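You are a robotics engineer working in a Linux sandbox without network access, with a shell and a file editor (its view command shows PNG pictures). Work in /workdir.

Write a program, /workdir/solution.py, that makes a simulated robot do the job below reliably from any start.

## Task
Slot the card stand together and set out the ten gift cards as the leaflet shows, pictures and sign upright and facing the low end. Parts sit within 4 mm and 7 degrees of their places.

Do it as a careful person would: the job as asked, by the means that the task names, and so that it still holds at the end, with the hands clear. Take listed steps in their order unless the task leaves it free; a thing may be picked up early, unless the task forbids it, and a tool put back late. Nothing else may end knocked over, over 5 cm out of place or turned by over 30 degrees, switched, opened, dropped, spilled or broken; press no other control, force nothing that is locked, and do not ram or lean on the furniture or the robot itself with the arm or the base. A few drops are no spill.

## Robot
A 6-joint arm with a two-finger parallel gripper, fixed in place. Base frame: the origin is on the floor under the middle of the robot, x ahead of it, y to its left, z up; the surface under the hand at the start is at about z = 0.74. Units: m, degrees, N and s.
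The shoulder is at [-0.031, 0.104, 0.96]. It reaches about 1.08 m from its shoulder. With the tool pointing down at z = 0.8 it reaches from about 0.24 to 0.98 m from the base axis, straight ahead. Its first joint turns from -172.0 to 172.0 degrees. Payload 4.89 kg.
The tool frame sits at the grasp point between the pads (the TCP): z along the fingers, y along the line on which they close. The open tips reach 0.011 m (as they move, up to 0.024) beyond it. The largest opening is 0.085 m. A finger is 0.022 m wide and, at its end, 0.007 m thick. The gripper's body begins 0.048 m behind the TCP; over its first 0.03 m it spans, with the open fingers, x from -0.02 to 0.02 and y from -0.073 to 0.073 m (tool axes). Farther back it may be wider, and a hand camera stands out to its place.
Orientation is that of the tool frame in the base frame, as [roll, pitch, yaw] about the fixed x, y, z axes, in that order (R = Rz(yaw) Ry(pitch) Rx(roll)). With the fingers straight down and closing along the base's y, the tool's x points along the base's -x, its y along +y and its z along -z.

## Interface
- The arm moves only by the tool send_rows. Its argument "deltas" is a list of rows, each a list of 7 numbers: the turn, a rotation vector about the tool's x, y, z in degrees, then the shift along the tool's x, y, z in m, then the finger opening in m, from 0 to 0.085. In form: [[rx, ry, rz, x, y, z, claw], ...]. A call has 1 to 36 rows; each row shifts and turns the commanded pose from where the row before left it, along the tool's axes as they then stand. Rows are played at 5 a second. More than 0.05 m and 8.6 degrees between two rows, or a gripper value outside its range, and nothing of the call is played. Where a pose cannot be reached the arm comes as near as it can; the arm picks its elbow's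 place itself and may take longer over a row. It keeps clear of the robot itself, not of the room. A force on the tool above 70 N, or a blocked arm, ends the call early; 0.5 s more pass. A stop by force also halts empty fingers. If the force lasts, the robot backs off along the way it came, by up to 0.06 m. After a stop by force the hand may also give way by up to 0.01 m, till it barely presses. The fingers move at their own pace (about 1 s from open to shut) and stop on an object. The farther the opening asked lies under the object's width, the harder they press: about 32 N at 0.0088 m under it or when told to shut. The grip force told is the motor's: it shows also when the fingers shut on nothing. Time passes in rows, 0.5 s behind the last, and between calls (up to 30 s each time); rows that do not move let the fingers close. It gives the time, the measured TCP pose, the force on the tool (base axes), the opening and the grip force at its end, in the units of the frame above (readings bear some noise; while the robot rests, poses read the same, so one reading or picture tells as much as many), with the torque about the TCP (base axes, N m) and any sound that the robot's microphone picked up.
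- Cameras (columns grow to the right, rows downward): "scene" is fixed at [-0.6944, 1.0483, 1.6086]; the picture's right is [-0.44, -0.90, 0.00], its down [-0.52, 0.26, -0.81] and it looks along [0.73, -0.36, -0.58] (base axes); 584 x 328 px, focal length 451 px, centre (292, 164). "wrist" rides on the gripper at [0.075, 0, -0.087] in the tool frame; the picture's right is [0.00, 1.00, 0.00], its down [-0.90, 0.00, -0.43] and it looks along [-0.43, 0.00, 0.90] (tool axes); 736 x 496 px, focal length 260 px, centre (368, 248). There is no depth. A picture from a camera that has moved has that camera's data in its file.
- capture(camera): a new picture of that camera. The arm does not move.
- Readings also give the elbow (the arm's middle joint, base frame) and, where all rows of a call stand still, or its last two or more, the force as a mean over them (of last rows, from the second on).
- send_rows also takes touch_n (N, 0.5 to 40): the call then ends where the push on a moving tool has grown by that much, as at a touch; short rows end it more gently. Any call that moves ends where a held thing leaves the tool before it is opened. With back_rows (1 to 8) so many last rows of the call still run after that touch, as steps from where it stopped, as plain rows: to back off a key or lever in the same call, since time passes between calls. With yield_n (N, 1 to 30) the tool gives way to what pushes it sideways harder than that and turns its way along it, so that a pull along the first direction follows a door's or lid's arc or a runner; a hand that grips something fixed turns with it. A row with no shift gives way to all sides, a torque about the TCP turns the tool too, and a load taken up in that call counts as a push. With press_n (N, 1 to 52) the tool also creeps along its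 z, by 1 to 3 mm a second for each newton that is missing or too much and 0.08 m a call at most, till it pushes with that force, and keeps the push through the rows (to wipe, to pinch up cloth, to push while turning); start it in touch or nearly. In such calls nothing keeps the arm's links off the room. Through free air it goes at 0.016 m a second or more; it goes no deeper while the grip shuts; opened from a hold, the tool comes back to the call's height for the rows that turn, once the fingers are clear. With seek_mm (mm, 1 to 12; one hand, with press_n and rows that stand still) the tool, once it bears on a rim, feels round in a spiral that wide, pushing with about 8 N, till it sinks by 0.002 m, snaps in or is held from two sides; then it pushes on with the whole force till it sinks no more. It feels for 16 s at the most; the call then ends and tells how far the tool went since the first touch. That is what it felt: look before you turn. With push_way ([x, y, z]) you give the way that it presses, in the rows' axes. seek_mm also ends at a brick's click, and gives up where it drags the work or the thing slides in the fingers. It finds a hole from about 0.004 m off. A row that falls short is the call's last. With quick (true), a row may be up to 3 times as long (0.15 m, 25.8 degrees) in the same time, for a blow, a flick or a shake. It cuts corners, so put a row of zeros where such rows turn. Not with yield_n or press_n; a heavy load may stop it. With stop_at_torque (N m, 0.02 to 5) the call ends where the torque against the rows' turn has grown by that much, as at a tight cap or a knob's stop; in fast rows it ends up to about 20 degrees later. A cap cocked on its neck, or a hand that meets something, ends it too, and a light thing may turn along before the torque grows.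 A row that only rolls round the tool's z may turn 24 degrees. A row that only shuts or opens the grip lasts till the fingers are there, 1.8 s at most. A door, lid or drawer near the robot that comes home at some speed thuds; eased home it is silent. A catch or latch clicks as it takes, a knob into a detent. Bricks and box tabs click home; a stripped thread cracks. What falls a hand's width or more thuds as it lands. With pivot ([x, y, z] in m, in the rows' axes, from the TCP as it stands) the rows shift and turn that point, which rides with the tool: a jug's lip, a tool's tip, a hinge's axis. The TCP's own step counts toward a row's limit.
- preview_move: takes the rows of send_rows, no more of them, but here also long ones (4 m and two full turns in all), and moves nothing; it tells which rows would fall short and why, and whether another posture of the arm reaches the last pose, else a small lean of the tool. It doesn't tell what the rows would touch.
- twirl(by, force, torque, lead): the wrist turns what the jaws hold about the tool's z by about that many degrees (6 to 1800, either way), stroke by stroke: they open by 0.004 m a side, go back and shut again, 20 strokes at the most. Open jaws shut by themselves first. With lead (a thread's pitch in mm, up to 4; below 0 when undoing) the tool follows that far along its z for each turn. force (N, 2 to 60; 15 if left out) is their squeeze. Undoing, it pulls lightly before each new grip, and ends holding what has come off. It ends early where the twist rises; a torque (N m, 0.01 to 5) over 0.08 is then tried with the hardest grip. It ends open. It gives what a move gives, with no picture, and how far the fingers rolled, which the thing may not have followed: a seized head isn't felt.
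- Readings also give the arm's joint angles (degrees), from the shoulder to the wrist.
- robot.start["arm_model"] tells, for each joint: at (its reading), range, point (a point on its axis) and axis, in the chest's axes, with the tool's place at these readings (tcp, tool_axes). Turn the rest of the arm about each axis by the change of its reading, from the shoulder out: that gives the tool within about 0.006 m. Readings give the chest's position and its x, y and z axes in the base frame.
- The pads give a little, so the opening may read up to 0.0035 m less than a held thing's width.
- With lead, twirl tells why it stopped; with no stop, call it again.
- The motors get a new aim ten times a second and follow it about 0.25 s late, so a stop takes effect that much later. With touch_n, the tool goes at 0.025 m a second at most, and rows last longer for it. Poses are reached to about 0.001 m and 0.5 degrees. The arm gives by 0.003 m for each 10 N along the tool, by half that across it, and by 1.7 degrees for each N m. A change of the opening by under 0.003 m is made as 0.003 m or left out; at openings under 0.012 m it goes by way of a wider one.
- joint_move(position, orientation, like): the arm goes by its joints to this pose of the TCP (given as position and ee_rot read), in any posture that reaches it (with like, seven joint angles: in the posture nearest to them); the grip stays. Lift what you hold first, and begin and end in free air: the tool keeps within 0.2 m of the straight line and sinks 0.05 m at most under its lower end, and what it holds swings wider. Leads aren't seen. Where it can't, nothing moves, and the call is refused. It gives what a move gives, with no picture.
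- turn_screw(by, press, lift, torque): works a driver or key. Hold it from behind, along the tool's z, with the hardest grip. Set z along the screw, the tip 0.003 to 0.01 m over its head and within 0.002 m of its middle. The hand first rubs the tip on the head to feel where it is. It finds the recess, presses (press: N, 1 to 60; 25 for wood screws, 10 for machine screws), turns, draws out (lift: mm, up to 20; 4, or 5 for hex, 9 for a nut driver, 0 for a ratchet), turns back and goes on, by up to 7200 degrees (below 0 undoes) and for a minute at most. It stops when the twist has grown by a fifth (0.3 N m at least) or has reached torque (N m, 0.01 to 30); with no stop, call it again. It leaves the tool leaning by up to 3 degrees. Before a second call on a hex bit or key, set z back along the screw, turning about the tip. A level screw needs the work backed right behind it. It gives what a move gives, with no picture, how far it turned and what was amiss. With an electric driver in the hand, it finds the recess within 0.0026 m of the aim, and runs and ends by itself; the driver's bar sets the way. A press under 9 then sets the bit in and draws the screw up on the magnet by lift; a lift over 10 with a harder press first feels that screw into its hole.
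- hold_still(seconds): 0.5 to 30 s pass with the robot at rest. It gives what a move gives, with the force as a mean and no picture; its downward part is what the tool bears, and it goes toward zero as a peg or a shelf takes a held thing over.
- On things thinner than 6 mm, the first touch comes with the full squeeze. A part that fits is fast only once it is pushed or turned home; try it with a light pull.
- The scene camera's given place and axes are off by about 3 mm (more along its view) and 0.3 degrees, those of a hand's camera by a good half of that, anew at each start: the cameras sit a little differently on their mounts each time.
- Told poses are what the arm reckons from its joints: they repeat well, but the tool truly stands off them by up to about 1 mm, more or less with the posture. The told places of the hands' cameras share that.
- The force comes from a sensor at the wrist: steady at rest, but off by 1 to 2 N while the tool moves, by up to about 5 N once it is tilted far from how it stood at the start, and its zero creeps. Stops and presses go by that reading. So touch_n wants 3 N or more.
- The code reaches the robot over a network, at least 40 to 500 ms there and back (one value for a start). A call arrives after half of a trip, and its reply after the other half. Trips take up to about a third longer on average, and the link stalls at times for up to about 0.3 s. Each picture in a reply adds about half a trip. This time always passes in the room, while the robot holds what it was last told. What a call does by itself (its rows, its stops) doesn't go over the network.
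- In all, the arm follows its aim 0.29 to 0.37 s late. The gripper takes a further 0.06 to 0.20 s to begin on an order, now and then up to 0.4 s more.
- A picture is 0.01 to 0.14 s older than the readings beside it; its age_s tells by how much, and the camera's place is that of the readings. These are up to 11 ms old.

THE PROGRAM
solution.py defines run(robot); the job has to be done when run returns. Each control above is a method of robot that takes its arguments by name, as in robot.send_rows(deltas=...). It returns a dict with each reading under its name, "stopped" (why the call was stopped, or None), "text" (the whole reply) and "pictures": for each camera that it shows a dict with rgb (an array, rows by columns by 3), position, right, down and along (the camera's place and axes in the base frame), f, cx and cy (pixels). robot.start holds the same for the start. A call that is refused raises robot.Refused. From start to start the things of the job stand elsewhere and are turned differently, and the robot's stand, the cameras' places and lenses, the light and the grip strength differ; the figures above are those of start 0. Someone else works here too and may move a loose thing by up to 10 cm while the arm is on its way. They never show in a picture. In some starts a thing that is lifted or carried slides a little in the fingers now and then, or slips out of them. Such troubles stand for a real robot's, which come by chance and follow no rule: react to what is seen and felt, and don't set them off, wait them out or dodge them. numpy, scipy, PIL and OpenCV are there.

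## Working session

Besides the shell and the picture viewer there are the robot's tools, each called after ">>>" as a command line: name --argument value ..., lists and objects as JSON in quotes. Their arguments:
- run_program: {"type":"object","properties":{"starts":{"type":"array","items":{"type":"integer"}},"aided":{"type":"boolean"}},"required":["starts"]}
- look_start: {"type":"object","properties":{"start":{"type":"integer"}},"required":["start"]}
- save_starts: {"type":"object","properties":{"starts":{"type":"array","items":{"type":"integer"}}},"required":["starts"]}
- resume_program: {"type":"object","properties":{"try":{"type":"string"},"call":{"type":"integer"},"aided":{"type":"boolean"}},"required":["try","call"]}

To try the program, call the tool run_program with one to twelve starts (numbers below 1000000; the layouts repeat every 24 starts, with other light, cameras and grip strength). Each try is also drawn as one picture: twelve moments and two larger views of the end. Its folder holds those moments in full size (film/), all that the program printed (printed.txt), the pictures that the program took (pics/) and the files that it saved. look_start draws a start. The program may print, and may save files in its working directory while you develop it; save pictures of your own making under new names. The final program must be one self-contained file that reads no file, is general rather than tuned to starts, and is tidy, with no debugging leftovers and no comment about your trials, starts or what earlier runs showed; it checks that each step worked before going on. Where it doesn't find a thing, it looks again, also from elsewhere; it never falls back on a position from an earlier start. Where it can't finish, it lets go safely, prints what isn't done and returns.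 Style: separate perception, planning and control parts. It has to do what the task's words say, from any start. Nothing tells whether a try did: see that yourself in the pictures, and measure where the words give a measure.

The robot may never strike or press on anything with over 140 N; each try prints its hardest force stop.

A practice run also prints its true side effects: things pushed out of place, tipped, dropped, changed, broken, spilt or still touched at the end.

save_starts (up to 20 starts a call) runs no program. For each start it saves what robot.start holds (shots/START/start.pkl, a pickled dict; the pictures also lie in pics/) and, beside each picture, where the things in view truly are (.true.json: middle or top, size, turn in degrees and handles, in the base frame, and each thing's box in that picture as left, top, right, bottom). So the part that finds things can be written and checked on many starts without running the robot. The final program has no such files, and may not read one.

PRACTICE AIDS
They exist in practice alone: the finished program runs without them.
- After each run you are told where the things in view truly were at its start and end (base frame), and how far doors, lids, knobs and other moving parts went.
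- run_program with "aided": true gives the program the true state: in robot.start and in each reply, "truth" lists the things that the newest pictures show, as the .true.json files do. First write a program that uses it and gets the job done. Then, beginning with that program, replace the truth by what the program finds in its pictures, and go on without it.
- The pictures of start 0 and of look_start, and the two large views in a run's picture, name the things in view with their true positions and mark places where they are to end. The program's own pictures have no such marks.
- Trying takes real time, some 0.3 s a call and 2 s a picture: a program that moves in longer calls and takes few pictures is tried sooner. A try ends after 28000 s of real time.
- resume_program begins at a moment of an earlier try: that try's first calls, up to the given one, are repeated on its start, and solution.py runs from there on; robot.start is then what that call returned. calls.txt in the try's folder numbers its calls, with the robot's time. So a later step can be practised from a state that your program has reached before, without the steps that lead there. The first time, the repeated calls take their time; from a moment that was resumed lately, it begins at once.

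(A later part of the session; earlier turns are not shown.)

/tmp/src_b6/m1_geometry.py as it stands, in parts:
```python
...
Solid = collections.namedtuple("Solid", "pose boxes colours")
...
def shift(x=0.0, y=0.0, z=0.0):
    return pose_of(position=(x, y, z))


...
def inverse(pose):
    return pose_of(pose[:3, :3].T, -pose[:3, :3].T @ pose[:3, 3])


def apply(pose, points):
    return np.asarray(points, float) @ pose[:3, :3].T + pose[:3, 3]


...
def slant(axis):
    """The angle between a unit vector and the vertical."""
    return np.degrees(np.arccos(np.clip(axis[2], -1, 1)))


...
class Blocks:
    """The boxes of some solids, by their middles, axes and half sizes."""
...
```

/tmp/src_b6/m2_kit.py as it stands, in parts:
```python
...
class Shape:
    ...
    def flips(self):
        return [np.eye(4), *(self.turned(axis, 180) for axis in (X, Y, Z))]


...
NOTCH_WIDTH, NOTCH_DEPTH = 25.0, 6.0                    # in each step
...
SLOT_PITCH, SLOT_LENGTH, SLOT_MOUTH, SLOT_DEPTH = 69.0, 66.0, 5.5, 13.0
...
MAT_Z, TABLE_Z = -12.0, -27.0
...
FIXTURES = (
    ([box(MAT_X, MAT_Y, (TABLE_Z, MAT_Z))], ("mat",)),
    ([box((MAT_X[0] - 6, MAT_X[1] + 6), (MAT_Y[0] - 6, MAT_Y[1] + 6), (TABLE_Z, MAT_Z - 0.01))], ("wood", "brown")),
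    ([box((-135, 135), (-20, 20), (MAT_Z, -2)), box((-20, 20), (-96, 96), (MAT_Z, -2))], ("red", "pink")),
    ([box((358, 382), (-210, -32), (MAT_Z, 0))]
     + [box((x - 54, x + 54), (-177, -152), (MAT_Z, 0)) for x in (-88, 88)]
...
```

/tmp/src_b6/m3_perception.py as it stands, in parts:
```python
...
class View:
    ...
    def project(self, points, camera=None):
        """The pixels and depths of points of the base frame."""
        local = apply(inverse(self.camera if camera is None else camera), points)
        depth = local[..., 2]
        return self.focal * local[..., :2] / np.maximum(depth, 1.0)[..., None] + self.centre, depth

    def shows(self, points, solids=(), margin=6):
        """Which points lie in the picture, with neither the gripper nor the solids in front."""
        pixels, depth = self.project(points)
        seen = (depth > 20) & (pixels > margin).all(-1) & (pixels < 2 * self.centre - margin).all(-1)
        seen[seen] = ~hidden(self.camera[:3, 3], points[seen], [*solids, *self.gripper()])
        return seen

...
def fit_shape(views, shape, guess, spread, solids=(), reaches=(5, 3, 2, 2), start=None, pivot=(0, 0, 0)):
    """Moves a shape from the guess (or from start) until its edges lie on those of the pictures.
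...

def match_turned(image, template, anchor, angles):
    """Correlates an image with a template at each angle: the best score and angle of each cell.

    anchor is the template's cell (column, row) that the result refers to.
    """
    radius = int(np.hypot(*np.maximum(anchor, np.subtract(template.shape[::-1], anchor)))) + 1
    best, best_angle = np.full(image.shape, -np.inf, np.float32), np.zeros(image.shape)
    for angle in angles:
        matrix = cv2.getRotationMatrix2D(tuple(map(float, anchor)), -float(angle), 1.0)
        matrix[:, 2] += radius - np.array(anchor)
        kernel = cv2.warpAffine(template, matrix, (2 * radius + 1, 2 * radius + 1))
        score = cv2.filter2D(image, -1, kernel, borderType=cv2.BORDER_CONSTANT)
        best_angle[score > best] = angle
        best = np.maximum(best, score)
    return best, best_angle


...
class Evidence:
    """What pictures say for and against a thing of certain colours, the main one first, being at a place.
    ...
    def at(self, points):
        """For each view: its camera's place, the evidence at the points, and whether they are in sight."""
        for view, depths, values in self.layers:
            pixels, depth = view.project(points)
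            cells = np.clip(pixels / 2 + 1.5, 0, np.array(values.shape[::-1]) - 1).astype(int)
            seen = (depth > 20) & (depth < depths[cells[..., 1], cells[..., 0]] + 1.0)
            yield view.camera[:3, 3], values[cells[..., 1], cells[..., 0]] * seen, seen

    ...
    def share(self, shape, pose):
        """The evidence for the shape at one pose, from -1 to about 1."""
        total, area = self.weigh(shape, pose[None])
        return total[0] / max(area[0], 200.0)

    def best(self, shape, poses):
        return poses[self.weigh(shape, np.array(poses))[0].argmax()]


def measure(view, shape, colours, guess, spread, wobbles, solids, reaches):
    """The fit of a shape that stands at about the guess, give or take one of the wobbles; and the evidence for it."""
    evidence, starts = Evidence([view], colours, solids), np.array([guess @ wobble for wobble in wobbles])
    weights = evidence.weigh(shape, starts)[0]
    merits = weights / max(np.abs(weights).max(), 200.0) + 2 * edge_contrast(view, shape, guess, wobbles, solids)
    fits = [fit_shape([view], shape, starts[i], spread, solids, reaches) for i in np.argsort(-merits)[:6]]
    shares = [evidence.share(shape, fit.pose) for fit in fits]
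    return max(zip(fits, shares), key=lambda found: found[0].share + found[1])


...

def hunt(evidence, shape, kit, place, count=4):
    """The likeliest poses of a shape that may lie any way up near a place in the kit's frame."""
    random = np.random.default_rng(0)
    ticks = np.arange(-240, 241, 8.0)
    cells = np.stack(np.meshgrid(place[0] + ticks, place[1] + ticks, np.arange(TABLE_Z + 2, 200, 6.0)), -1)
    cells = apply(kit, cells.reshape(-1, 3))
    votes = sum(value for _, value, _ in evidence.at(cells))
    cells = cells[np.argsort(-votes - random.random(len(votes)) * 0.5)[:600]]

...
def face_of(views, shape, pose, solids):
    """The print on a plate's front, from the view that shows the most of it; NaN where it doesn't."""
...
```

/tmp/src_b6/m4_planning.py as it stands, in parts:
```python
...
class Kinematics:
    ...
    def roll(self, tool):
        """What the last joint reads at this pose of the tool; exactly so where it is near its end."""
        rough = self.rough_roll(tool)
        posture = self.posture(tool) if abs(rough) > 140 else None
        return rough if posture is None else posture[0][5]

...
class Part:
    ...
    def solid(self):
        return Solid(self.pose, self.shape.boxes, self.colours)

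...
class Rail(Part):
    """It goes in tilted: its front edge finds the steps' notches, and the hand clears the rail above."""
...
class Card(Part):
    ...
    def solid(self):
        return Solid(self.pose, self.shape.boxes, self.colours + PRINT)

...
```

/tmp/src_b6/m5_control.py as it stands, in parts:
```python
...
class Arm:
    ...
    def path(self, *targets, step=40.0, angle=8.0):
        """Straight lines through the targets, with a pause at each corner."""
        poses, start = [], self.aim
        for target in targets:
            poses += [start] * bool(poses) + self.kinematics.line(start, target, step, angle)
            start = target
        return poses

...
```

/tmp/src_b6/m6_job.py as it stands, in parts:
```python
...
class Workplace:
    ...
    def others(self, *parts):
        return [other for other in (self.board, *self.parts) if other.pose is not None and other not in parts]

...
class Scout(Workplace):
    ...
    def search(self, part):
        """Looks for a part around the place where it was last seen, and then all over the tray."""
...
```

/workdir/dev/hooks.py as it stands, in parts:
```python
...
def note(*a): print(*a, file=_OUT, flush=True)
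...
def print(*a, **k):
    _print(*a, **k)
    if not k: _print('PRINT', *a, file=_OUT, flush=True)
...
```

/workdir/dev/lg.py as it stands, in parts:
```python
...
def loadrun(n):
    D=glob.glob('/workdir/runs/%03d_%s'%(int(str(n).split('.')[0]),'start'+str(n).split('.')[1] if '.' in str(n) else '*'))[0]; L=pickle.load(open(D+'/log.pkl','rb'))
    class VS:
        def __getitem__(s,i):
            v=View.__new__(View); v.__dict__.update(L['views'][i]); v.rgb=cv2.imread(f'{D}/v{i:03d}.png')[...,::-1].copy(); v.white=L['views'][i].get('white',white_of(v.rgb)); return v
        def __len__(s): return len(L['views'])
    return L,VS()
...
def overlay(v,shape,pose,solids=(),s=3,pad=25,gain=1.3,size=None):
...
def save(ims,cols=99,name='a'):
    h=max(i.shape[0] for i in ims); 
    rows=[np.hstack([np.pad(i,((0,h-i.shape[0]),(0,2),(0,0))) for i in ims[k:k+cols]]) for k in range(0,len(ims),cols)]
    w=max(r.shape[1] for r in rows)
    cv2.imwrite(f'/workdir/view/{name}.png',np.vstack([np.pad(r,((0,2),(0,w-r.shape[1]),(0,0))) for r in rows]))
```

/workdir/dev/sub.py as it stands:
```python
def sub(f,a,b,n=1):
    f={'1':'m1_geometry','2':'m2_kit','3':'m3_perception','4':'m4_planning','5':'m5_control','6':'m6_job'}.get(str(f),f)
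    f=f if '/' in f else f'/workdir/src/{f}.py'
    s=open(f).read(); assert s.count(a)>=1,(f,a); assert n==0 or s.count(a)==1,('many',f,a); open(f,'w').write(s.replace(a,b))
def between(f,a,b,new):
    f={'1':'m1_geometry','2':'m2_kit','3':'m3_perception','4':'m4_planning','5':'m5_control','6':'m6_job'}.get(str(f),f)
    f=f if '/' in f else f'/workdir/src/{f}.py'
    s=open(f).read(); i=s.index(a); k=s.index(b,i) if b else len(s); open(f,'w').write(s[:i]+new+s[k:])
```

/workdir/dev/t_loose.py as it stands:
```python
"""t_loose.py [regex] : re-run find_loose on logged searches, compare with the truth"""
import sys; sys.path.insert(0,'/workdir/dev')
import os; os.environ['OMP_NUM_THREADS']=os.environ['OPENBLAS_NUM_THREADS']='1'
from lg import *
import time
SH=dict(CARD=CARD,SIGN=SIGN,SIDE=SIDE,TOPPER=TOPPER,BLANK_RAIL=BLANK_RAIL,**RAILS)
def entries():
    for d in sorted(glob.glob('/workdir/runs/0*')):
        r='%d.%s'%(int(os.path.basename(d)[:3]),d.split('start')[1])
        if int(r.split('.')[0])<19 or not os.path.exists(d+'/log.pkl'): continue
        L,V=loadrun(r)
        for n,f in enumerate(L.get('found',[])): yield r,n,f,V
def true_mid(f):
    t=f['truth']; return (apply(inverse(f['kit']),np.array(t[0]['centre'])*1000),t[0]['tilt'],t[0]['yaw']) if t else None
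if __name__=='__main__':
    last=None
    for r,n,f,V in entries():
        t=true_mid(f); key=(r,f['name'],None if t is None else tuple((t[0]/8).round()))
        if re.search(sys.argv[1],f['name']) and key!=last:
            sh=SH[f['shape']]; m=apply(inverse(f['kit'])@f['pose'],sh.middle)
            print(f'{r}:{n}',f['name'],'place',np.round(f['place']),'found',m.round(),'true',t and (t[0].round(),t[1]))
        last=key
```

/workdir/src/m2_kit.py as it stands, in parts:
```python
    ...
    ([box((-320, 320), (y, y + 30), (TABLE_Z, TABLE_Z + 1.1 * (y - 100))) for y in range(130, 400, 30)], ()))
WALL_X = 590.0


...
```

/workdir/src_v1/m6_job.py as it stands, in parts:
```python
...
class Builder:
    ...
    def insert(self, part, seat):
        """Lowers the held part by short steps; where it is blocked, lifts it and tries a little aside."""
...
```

View /workdir/view/a.png

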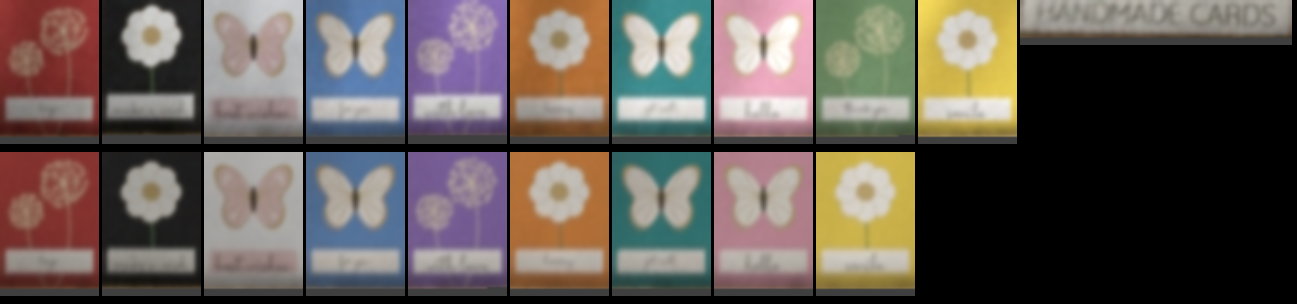

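```bash
cd /workdir && python3 - <<'EOF'
import sys; sys.path.insert(0,'dev')
from sub import *
between(3,"def face_of(","def orient_rail",'''def face_of(views, shape, pose, solids):
    """The print on a plate's front, from the view that shows the most of it; NaN where it doesn't."""
    (left, front, bottom), (right, _, top) = shape.boxes[0]
    x, z = np.meshgrid(np.arange(left + 5, right - 4.9), np.arange(bottom + 10, top - 9.9))
    points = apply(pose, np.stack([x, np.full_like(x, front), z], -1))
    best = (0.15, np.full((*x.shape, 3), np.nan))
    for view in views:
        ray = view.camera[:3, 3] - points.mean((0, 1))
        seen = view.shows(points.reshape(-1, 3), solids).reshape(*x.shape, 1) * np.ones(3)
        merit = seen.mean() * -pose[:3, 1] @ ray / np.linalg.norm(ray)
        if merit > best[0]:
            shades = np.log(view.shades(points) + 0.1) * seen
            fine, coarse = (cv2.GaussianBlur(shades, (0, 0), blur) / (cv2.GaussianBlur(seen, (0, 0), blur) + 1e-9)
                            for blur in (1.2, 5.0))
            best = merit, np.where(seen > 0, fine - coarse, np.nan)
    return best[1]


def likeness(face, known):
    """The correlation of two prints at their best small offset, lessened if the first is faint; None if little was seen."""
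    scores = []
    for offset in itertools.product((-2, -1, 0, 1, 2), repeat=2):
        moved = np.roll(face, offset, (0, 1))
        both = ~np.isnan(moved + known).any(-1)
        if both.mean() > 0.3:
            first, second = moved[both], known[both]
            scores.append((first * second).mean() / (max(first.std(), 0.4 * second.std()) * second.std()))
    return max(scores, default=None)


def orient(views, shape, pose, known, solids):
    """The pose of a printed plate turned so that it agrees with its known print; and whether that was seen."""
    poses = [pose @ flip for flip in shape.flips()]
    scores = [likeness(face_of(views, shape, flipped, solids), known) for flipped in poses]
    note('      orient', scores)
    best = max(range(4), key=lambda i: 0.5 if scores[i] is None else scores[i])
    return poses[best], scores[best] is not None and scores[best] > 0.5


''')
EOF
./build.sh src/m6_job.py dev/hooks.py; cat > dev/t_orient.py <<'EOF'
import sys; sys.path.insert(0,'/workdir/dev')
from t_loose import *
last=None; ims=[]; known={}
for r,n,f,V in entries():
    t=true_mid(f)
    if f['shape'] not in('CARD','SIGN') or not t: continue
    sh=SH[f['shape']]; m=apply(inverse(f['kit'])@f['pose'],sh.middle); key=(r,f['name'],tuple((t[0]/8).round()))
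    if key==last or np.linalg.norm(m-t[0])>6: continue
    last=key; L,_=loadrun(r)
    if (r,f['name']) not in known:
        notes=open(glob.glob('/workdir/runs/%03d_start%s/notes.txt'%(int(r.split('.')[0]),r.split('.')[1]))[0]).read()
        g=re.search(r'recognise '+f['name']+r' v (\d+)',notes)
        if not g: continue
        fits=[q for q in L['fits'] if q['views']==[int(g[1])] and q['shape']==f['shape']]; q=max(fits,key=lambda q:q['support'])
        known[r,f['name']]=face_of([V[int(g[1])]],sh,q['pose'],[Solid(*s) for s in q['solids']])
    k=known[r,f['name']]; views=[V[i] for i in f['views']]; sol=[Solid(*s) for s in f['solids']]
    faces=[face_of(views,sh,f['pose']@fl,sol) for fl in sh.flips()]; sc=[likeness(x,k) for x in faces]
    b=int(np.argmax([-1 if s is None else s for s in sc]))
    print(f'{r}:{n}',f['name'][:6],[None if s is None else round(float(s),2) for s in sc],'up %.0f true %s'%(slant((f['pose']@sh.flips()[b])[:3,2]),t[1]))
EOF
python3 dev/t_orient.py
```

```text
21.3:0 pink c [-0.0, None, -0.0, None] up 90 true 90
21.3:1 pink c [0.09, 0.18, 0.87, -0.04] up 2 true 2
21.3:2 sign [None, 0.04, None, 0.07] up 87 true 90
21.3:3 sign [0.08, None, -0.0, None] up 87 true 90
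21.4:0 purple [None, 0.84, None, 0.11] up 2 true 1
21.4:1 pink c [-0.03, 0.9, 0.15, 0.1] up 3 true 3
21.4:6 sign [0.07, None, 0.03, None] up 95 true 97
21.4:7 sign [None, 0.01, None, 0.05] up 88 true 90
21.4:8 sign [0.95, 0.26, 0.62, 0.27] up 2 true 0
21.5:0 red ca [0.01, None, 0.01, None] up 90 true 90
21.5:2 blue c [0.28, None, 0.93, None] up 69 true 70
21.5:4 orange [0.52, 0.07, 0.12, 0.16] up 4 true 4
21.5:6 red ca [0.17, 0.09, 0.95, 0.0] up 1 true 2
21.5:7 green  [0.11, None, 0.96, None] up 19 true 19
21.6:0 red ca [0.03, None, 0.01, None] up 53 true 127
21.6:2 pink c [None, 0.04, None, 0.03] up 90 true 90
21.6:3 pink c [0.62, 0.14, 0.09, 0.11] up 178 true 178
21.6:4 sign [None, 0.06, None, 0.05] up 93 true 90
21.6:5 sign [None, 0.1, None, 0.06] up 93 true 90
21.6:6 sign [0.07, None, 0.07, None] up 93 true 90
21.6:7 sign [0.07, None, 0.1, None] up 114 true 57
21.6:8 sign [0.35, 0.49, -0.24, 0.35] up 175 true 180
21.7:0 pink c [0.92, None, 0.22, None] up 90 true 90
21.9:0 black  [0.13, -0.02, 0.1, 0.08] up 4 true 6
21.9:18 blue c [None, 0.31, None, 0.98] up 23 true 23
21.9:20 blue c [0.98, 0.21, 0.33, 0.12] up 14 true 14
21.9:24 teal c [0.91, None, 0.33, None] up 9 true 10
21.9:25 teal c [0.27, 0.08, 0.94, 0.05] up 18 true 18
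21.9:52 pink c [0.78, None, 0.19, None] up 90 true 90
21.9:54 pink c [0.0, None, 0.02, None] up 90 true 90
```

```bash
cd /workdir && python3 - <<'EOF'
import sys; sys.path.insert(0,'dev')
from sub import *
sub(3,"0.5 if scores[i] is None else scores[i])\n    return poses[best], scores[best] is not None and scores[best] > 0.5","0.4 if scores[i] is None else scores[i])\n    return poses[best], scores[best] is not None and scores[best] > 0.4")
between(3,"def hunt(","def face_of(",'''class Outlines:
    """How near to an edge in the pictures, of the right direction, the edges of a shape lie.

    Those edges in the pictures that the known solids account for are left out.
    """

    DIRECTIONS = 8

    def __init__(self, evidence, shape):
        self.shape, self.layers = shape, []
        lengths = np.linalg.norm(shape.end - shape.start, axis=1)
        counts = np.ceil(lengths / (0.03 * lengths.max() + 6)).astype(int)
        self.edge = np.repeat(np.arange(len(counts)), counts)
        shares = np.concatenate([(np.arange(n) + 0.5) / n for n in counts])
        self.points = shape.start[self.edge] + (shape.end - shape.start)[self.edge] * shares[:, None]
        self.normals, self.lengths = np.cross(shape.end - shape.start, shape.inward), (lengths / counts)[self.edge]
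        for view, depths, _ in evidence.layers:
            image = cv2.GaussianBlur(np.log(view.rgb + np.float32(25)), (0, 0), 1.0)
            slopes = np.stack([cv2.Sobel(image, cv2.CV_32F, i, 1 - i) for i in (1, 0)])
            slope_x, slope_y = np.take_along_axis(slopes, np.square(slopes).sum(0).argmax(-1)[None, ..., None], -1)[..., 0]
            edges = cv2.Canny((slope_x * 1000).astype(np.int16), (slope_y * 1000).astype(np.int16), 110, 220, L2gradient=True)
            depths = depths[1:-1, 1:-1]
            creases = np.abs(cv2.Laplacian(1 / depths, cv2.CV_64F)) * np.minimum(depths, 1e4) * view.focal > 0.3
            edges[cv2.resize(creases.astype(np.uint8), edges.shape[::-1]) > 0] = 0
            direction = np.arctan2(slope_x, -slope_y) / np.pi * self.DIRECTIONS
            distances = [cv2.distanceTransform(((edges == 0) | (np.abs(
                (direction - k + self.DIRECTIONS / 2) % self.DIRECTIONS - self.DIRECTIONS / 2) > 0.8)).astype(np.uint8), cv2.DIST_L2, 3)
                for k in range(self.DIRECTIONS)]
            self.layers.append((view, depths, np.array(distances)))

    def weigh(self, poses, reach):
        """For each pose, the length of the edges that are within reach pixels of a picture's, less some for the others."""
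        rotations, positions = np.swapaxes(poses[:, :3, :3], 1, 2), poses[:, None, :3, 3]
        points, starts, ends = (p @ rotations + positions for p in (self.points, self.shape.start, self.shape.end))
        total = 0.0
        for view, depths, distances in self.layers:
            pixels, depth = view.project(points)
            run = view.project(ends)[0] - view.project(starts)[0]
            direction = np.round(np.arctan2(run[..., 1], run[..., 0]) / np.pi * self.DIRECTIONS).astype(int) % self.DIRECTIONS
            facing = ((self.normals @ rotations) * (view.camera[:3, 3] - starts)).sum(-1) > 0
            column, row = np.moveaxis(np.clip(np.round(pixels), 0, 2 * view.centre - 1).astype(int), -1, 0)
            seen = (np.abs(pixels - view.centre) < view.centre).all(-1) & (depth > 20) & (depth < depths[row // 2, column // 2] + 3)
            near = np.maximum(1 - distances[direction[:, self.edge], row, column] / reach, 0)
            total += ((near - 0.25) * (seen & facing[:, self.edge])) @ self.lengths
        return total


def hunt(evidence, outlines, shape, kit, place, count=6):
    """The likeliest poses of a shape that may lie any way up near a place in the kit's frame."""
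    random = np.random.default_rng(0)
    ticks = np.arange(-240, 241, 8.0)
    cells = np.stack(np.meshgrid(place[0] + ticks, place[1] + ticks, np.arange(TABLE_Z + 2, 200, 6.0)), -1).reshape(-1, 3)
    cells = apply(kit, cells[is_over_table(cells)])
    votes = sum(value for _, value, _ in evidence.at(cells))
    cells = cells[np.argsort(-votes - random.random(len(votes)) * 0.5)[:600]]
    radii = np.sqrt(np.square(shape.tiles - shape.middle).mean(0))
    levers = np.sqrt(np.square(radii).sum() - np.square(radii))

    def poses_of(rotations, middles):
        poses = np.tile(np.eye(4), (len(middles), 1, 1))
        poses[:, :3, :3], poses[:, :3, 3] = rotations, middles - rotations @ shape.middle
        return poses

    def merits(rotations, middles, step):
        poses = poses_of(rotations, middles)
        return evidence.weigh(shape, poses)[0] + EDGE_WORTH * outlines.weigh(poses, 2 + 1.5 * step)

    def distinct(rotations, middles, scores, apart):
        """The poses that are unlike all better ones, the best first."""
        order = np.argsort(-scores)[:600]
        marks = np.c_[middles, ((rotations * radii) @ np.swapaxes(rotations, 1, 2)).reshape(-1, 9)][order]
        return order[~np.tril(np.linalg.norm(marks[:, None] - marks, axis=2) < apart, -1).any(1)]

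    seeds = 3000
    angles = random.uniform(-180, 180, (seeds, 3))
    angles[::2, :2] = random.integers(4, size=(seeds // 2, 2)) * 90
    rotations = Rotation.from_euler("xyz", angles, degrees=True).as_matrix()
    offsets = shape.middle - shape.tiles[random.integers(len(shape.tiles), size=seeds)]
    middles = cells[random.integers(len(cells), size=seeds)] + (rotations @ offsets[..., None])[..., 0] * 0.7
    scores = merits(rotations, middles, 8.0)
    for most, tries, step in ((200, 2, 8.0), (80, 4, 5.0), (30, 10, 2.5), (12, 24, 1.0)):
        order = distinct(rotations, middles, scores, 2 + step)[:most]
        rotations, middles, kept = rotations[order], middles[order], len(order)
        scores = merits(rotations, middles, step)
        for _ in range(18):
            moves = random.normal(size=(kept, tries, 6)) * (random.random((kept, tries, 6)) < 0.4) * step
            spins = Rotation.from_rotvec(moves[..., 3:].reshape(-1, 3) / levers).as_matrix()
            turned = rotations[:, None] @ spins.reshape(kept, tries, 3, 3)
            moved = middles[:, None] + (rotations[:, None] @ moves[..., :3, None])[..., 0]
            tried = merits(turned.reshape(-1, 3, 3), moved.reshape(-1, 3), step).reshape(kept, tries)
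            better = np.flatnonzero(tried.max(1) > scores)
            best = tried.argmax(1)[better]
            rotations[better], middles[better] = turned[better, best], moved[better, best]
            scores[better] = tried[better, best]
    return poses_of(rotations, middles)[distinct(rotations, middles, scores, 2.0)[:count]]


def plausibility(shape, pose, solids, kit):
    """From 1 down to 0 as a shape floats, or sinks into the tray, or sinks deeper than a slot into other things."""
    gaps = [Blocks(some).gaps(shape.blocks, pose, reach=20.0).min()
            for some in ([solid for solid in solids if solid.colours], [Solid(kit, GROUND, ())])]
    slot = SLOT_DEPTH if shape.thickness < 10 else Rail.rim
    excess = max(gaps[0] - 2, -gaps[0] - slot - 1, -gaps[1] - 1.5, 0)
    return is_over_table(apply(inverse(kit) @ pose, shape.middle)) / (1 + (excess / 3) ** 2)


def find_loose(views, shape, colours, solids, kit, place, guesses):
    """The fit of a shape that stands at one of the guesses or lies any way up near a place, and the evidence for it."""
    evidence, best = Evidence(views, colours, solids), (-np.inf, None, 0.0)
    outlines, guesses = Outlines(evidence, shape), np.array(guesses)
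    merits = evidence.weigh(shape, guesses)[0] + EDGE_WORTH * outlines.weigh(guesses, 3.0)
    starts = [(pose, (1.5, 1, 1, 2, 1, 1), (3, 2, 2)) for pose in guesses[np.argsort(-merits)[:4]]]
    starts += [(pose, (6, 6, 6, 8, 8, 8), reaches) for pose in hunt(evidence, outlines, shape, kit, place)
               for reaches in ((7, 5, 3, 2), (3, 2, 2))]
    for pose, spread, reaches in starts:
        fit = fit_shape(views, shape, pose, spread, solids, reaches, pivot=shape.middle)
        total = evidence.weigh(shape, fit.pose[None])[0][0] + EDGE_WORTH * outlines.weigh(fit.pose[None], 2.5)[0]
        likely = plausibility(shape, fit.pose, solids, kit)
        if total * fit.share ** 3 * likely > best[0]:
            best = total * fit.share ** 3 * likely, fit, evidence.share(shape, fit.pose) * likely
    return best[1:]


''')
sub(3,"def match_turned(",'''EDGE_WORTH = 8.0        # a millimetre of edge tells as much as so many square millimetres of colour


def match_turned(''')
sub(2,'''WALL_X = 590.0
''','''GROUND = np.array([FIXTURES[0][0][0], FIXTURES[5][0][0]])
WALL_X = 590.0


def is_over_table(places):
    x, y = places[..., 0], places[..., 1]
    return (x > -560) & (x < 460) & (y > -260) & (y < 230)
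''')
sub(3,"slot = SLOT_DEPTH if shape.thickness < 10 else Rail.rim","slot = SLOT_DEPTH if shape.thickness < 10 else NOTCH_DEPTH")
between(3,"    def best(self, shape, poses):","def measure(","\n")
sub(3,"        return total[0] / max(area[0], 200.0)\n\n\n\ndef measure","        return total[0] / max(area[0], 200.0)\n\n\ndef measure",0) if "200.0)\n\n\n\ndef measure" in open('src/m3_perception.py').read() else None
EOF
./build.sh src/m6_job.py dev/hooks.py; cat >> dev/t_loose.py <<'EOF'
EOF
cat > dev/t_loose2.py <<'EOF'
"""t_loose2.py RUN.START:N ... : re-run find_loose; overlay"""
import sys; sys.path.insert(0,'/workdir/dev')
from t_loose import *
ims=[]
for a in sys.argv[1:]:
    r,n=a.split(':'); L,V=loadrun(r); f=L['found'][int(n)]; sol=[Solid(*s) for s in f['solids']]; sh=SH[f['shape']]; kit=f['kit']; views=[V[i] for i in f['views']]
    cls={'CARD':Card,'SIGN':Sign,'SIDE':Side,'TOPPER':Topper}.get(f['shape'],Rail)
    slots=f.get('guesses') or [kit@h for h in cls.holders]+([kit@shift(x,57.4,99) for x in (-127,127)] if cls is Topper else [kit@shift(0,y,z) for y,z in ((57.4,112),(10.4,70),(-36.6,28))] if cls is Rail else [])
    t0=time.time(); fit,share=find_loose(views,sh,f['colours'],sol,kit,f['place'],[s@w for s in slots for w in cls.wobbles]); t=true_mid(f)
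    print(a,f['name'][:10],'was',apply(inverse(kit)@f['pose'],sh.middle).round(),'now',apply(inverse(kit)@fit.pose,sh.middle).round(),'ns %.0f up %.0f ed %.2f ev %.2f'%(slant(fit.pose[:3,1]),slant(fit.pose[:3,2]),fit.share,share),'true',t and (t[0].round(),t[1]),'%.0fs'%(time.time()-t0),flush=True)
    for v in (views*4)[:4]:
        try: ims.append(overlay(v,sh,fit.pose,sol,pad=55,size=(330,200)))
        except Exception as e: ims.append(np.zeros((200,330,3),np.uint8))
save(ims,4)
EOF
python3 dev/t_loose2.py 21.9:0 21.9:23 21.9:26 21.9:29 19.8:0 21.3:4 21.7:5 21.7:23
```

```text
21.9:0 black card was [-336. -120.   33.] now [-336. -116.   36.] ns 96 up 6 ed 0.76 ev 1.05 true (array([-336., -115.,   36.]), 6) 8s
21.9:23 orange car was [29. 73. 55.] now [ 29.   6. 107.] ns 94 up 167 ed 0.82 ev 0.69 true (array([ 29.,   7., 108.]), 13) 11s
21.9:26 socket rai was [-19.  20.  81.] now [-18.  20.  82.] ns 137 up 129 ed 0.64 ev 0.20 true (array([  1.,  63., 110.]), 46) 11s
21.9:29 four slot  was [-52. -58.  21.] now [  1.  61. 109.] ns 47 up 43 ed 0.92 ev 0.09 true (array([  -4., -108.,    3.]), 11) 11s
19.8:0 three slot was [ 31. -40.  20.] now [ 28. -41.  26.] ns 108 up 162 ed 0.92 ev 0.33 true (array([ 29., -41.,  24.]), 18) 11s
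21.3:4 sign was [  -4. -138.  -13.] now [  -1. -138.   -3.] ns 154 up 116 ed 0.81 ev 0.99 true (array([  -0., -137.,   -2.]), 66) 12s
21.7:5 left butte was [ 94. 297.  35.] now [-130.   56.  151.] ns 90 up 5 ed 0.88 ev -0.10 true None 14s
21.7:23 right butt was [376. 279.   0.] now [128.  57. 152.] ns 90 up 0 ed 0.79 ev 0.07 true None 15s
```

View /workdir/view/a.png

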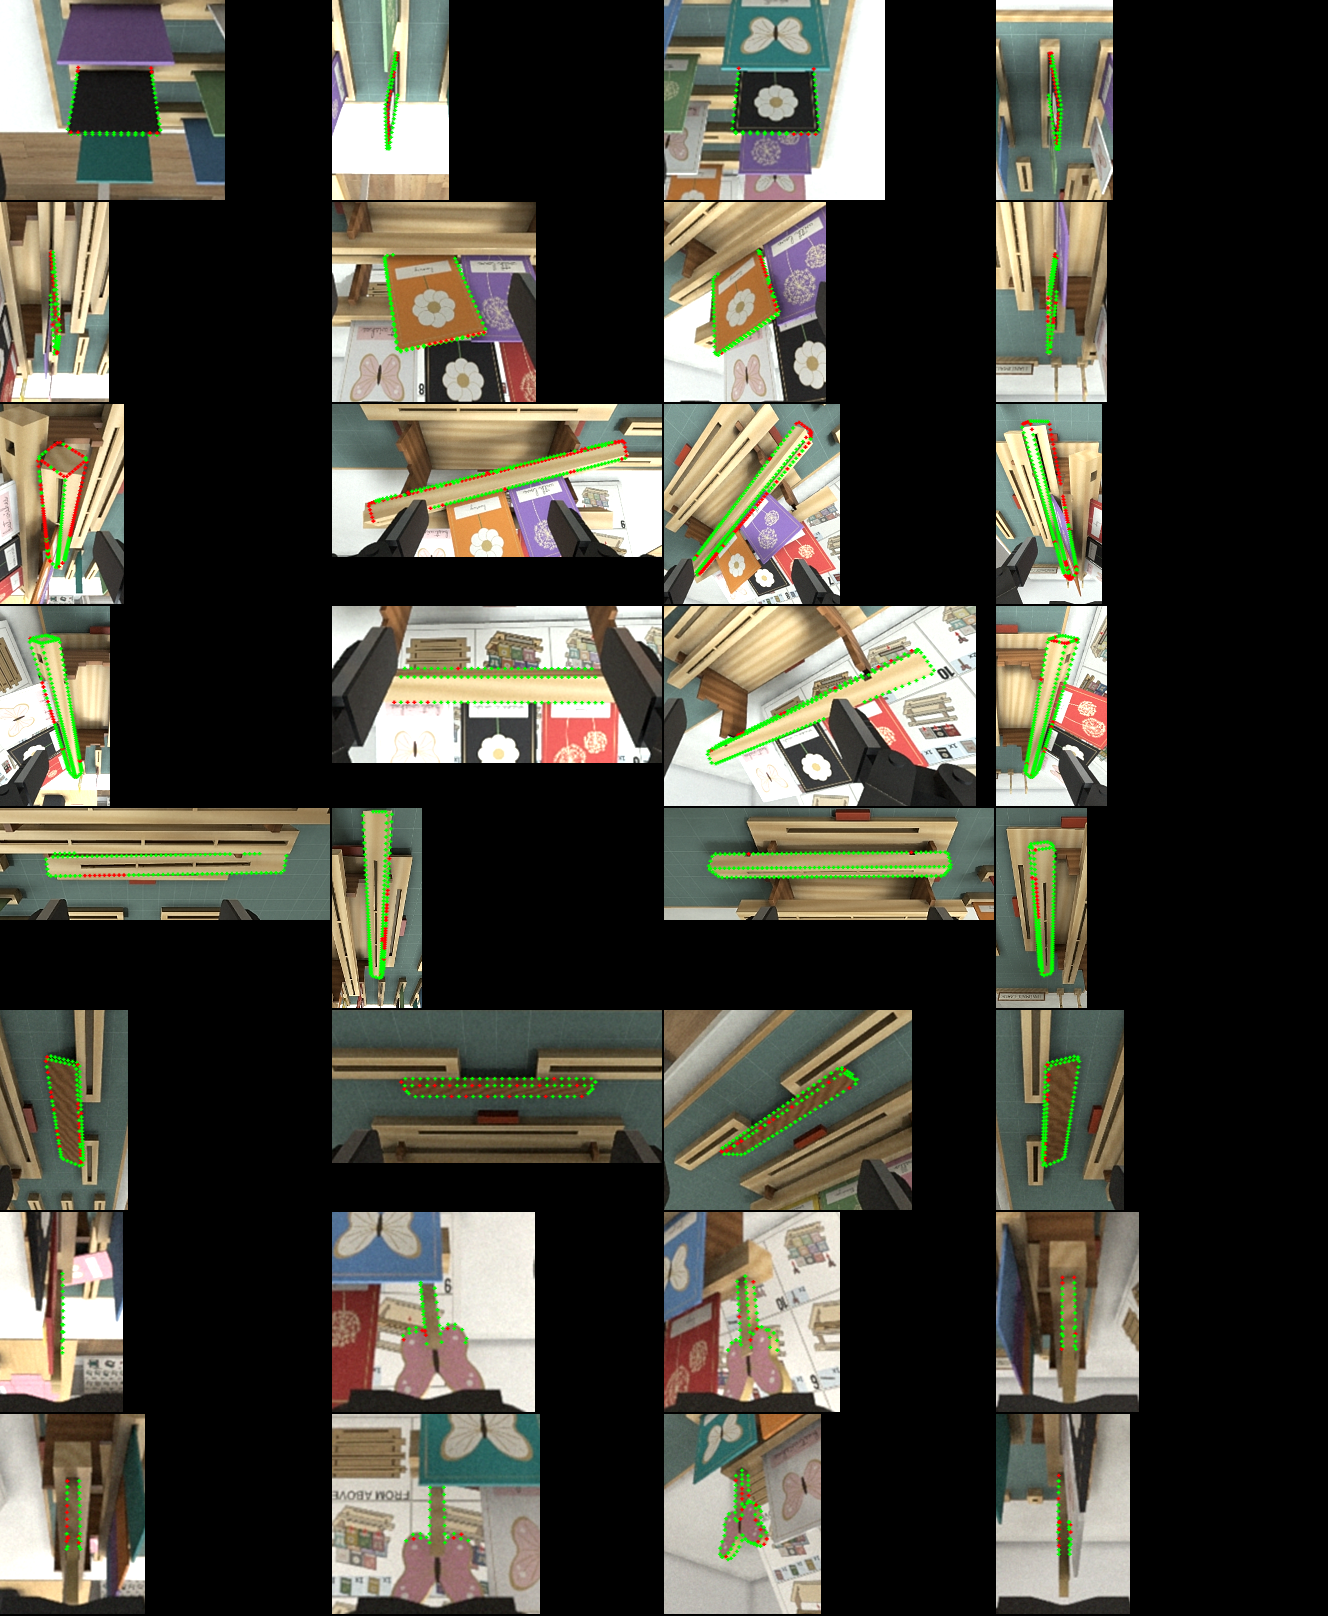

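```bash
cd /workdir && cat /tmp/b6.out | tail -50; wc -l src/*.py dev/sim.py; ps aux | grep -c sim.py
```

```text
Card 18 failed of 160
   178 src/m1_geometry.py
   228 src/m2_kit.py
   613 src/m3_perception.py
   622 src/m4_planning.py
   102 src/m5_control.py
   572 src/m6_job.py
   235 dev/sim.py
  2550 total
1
```

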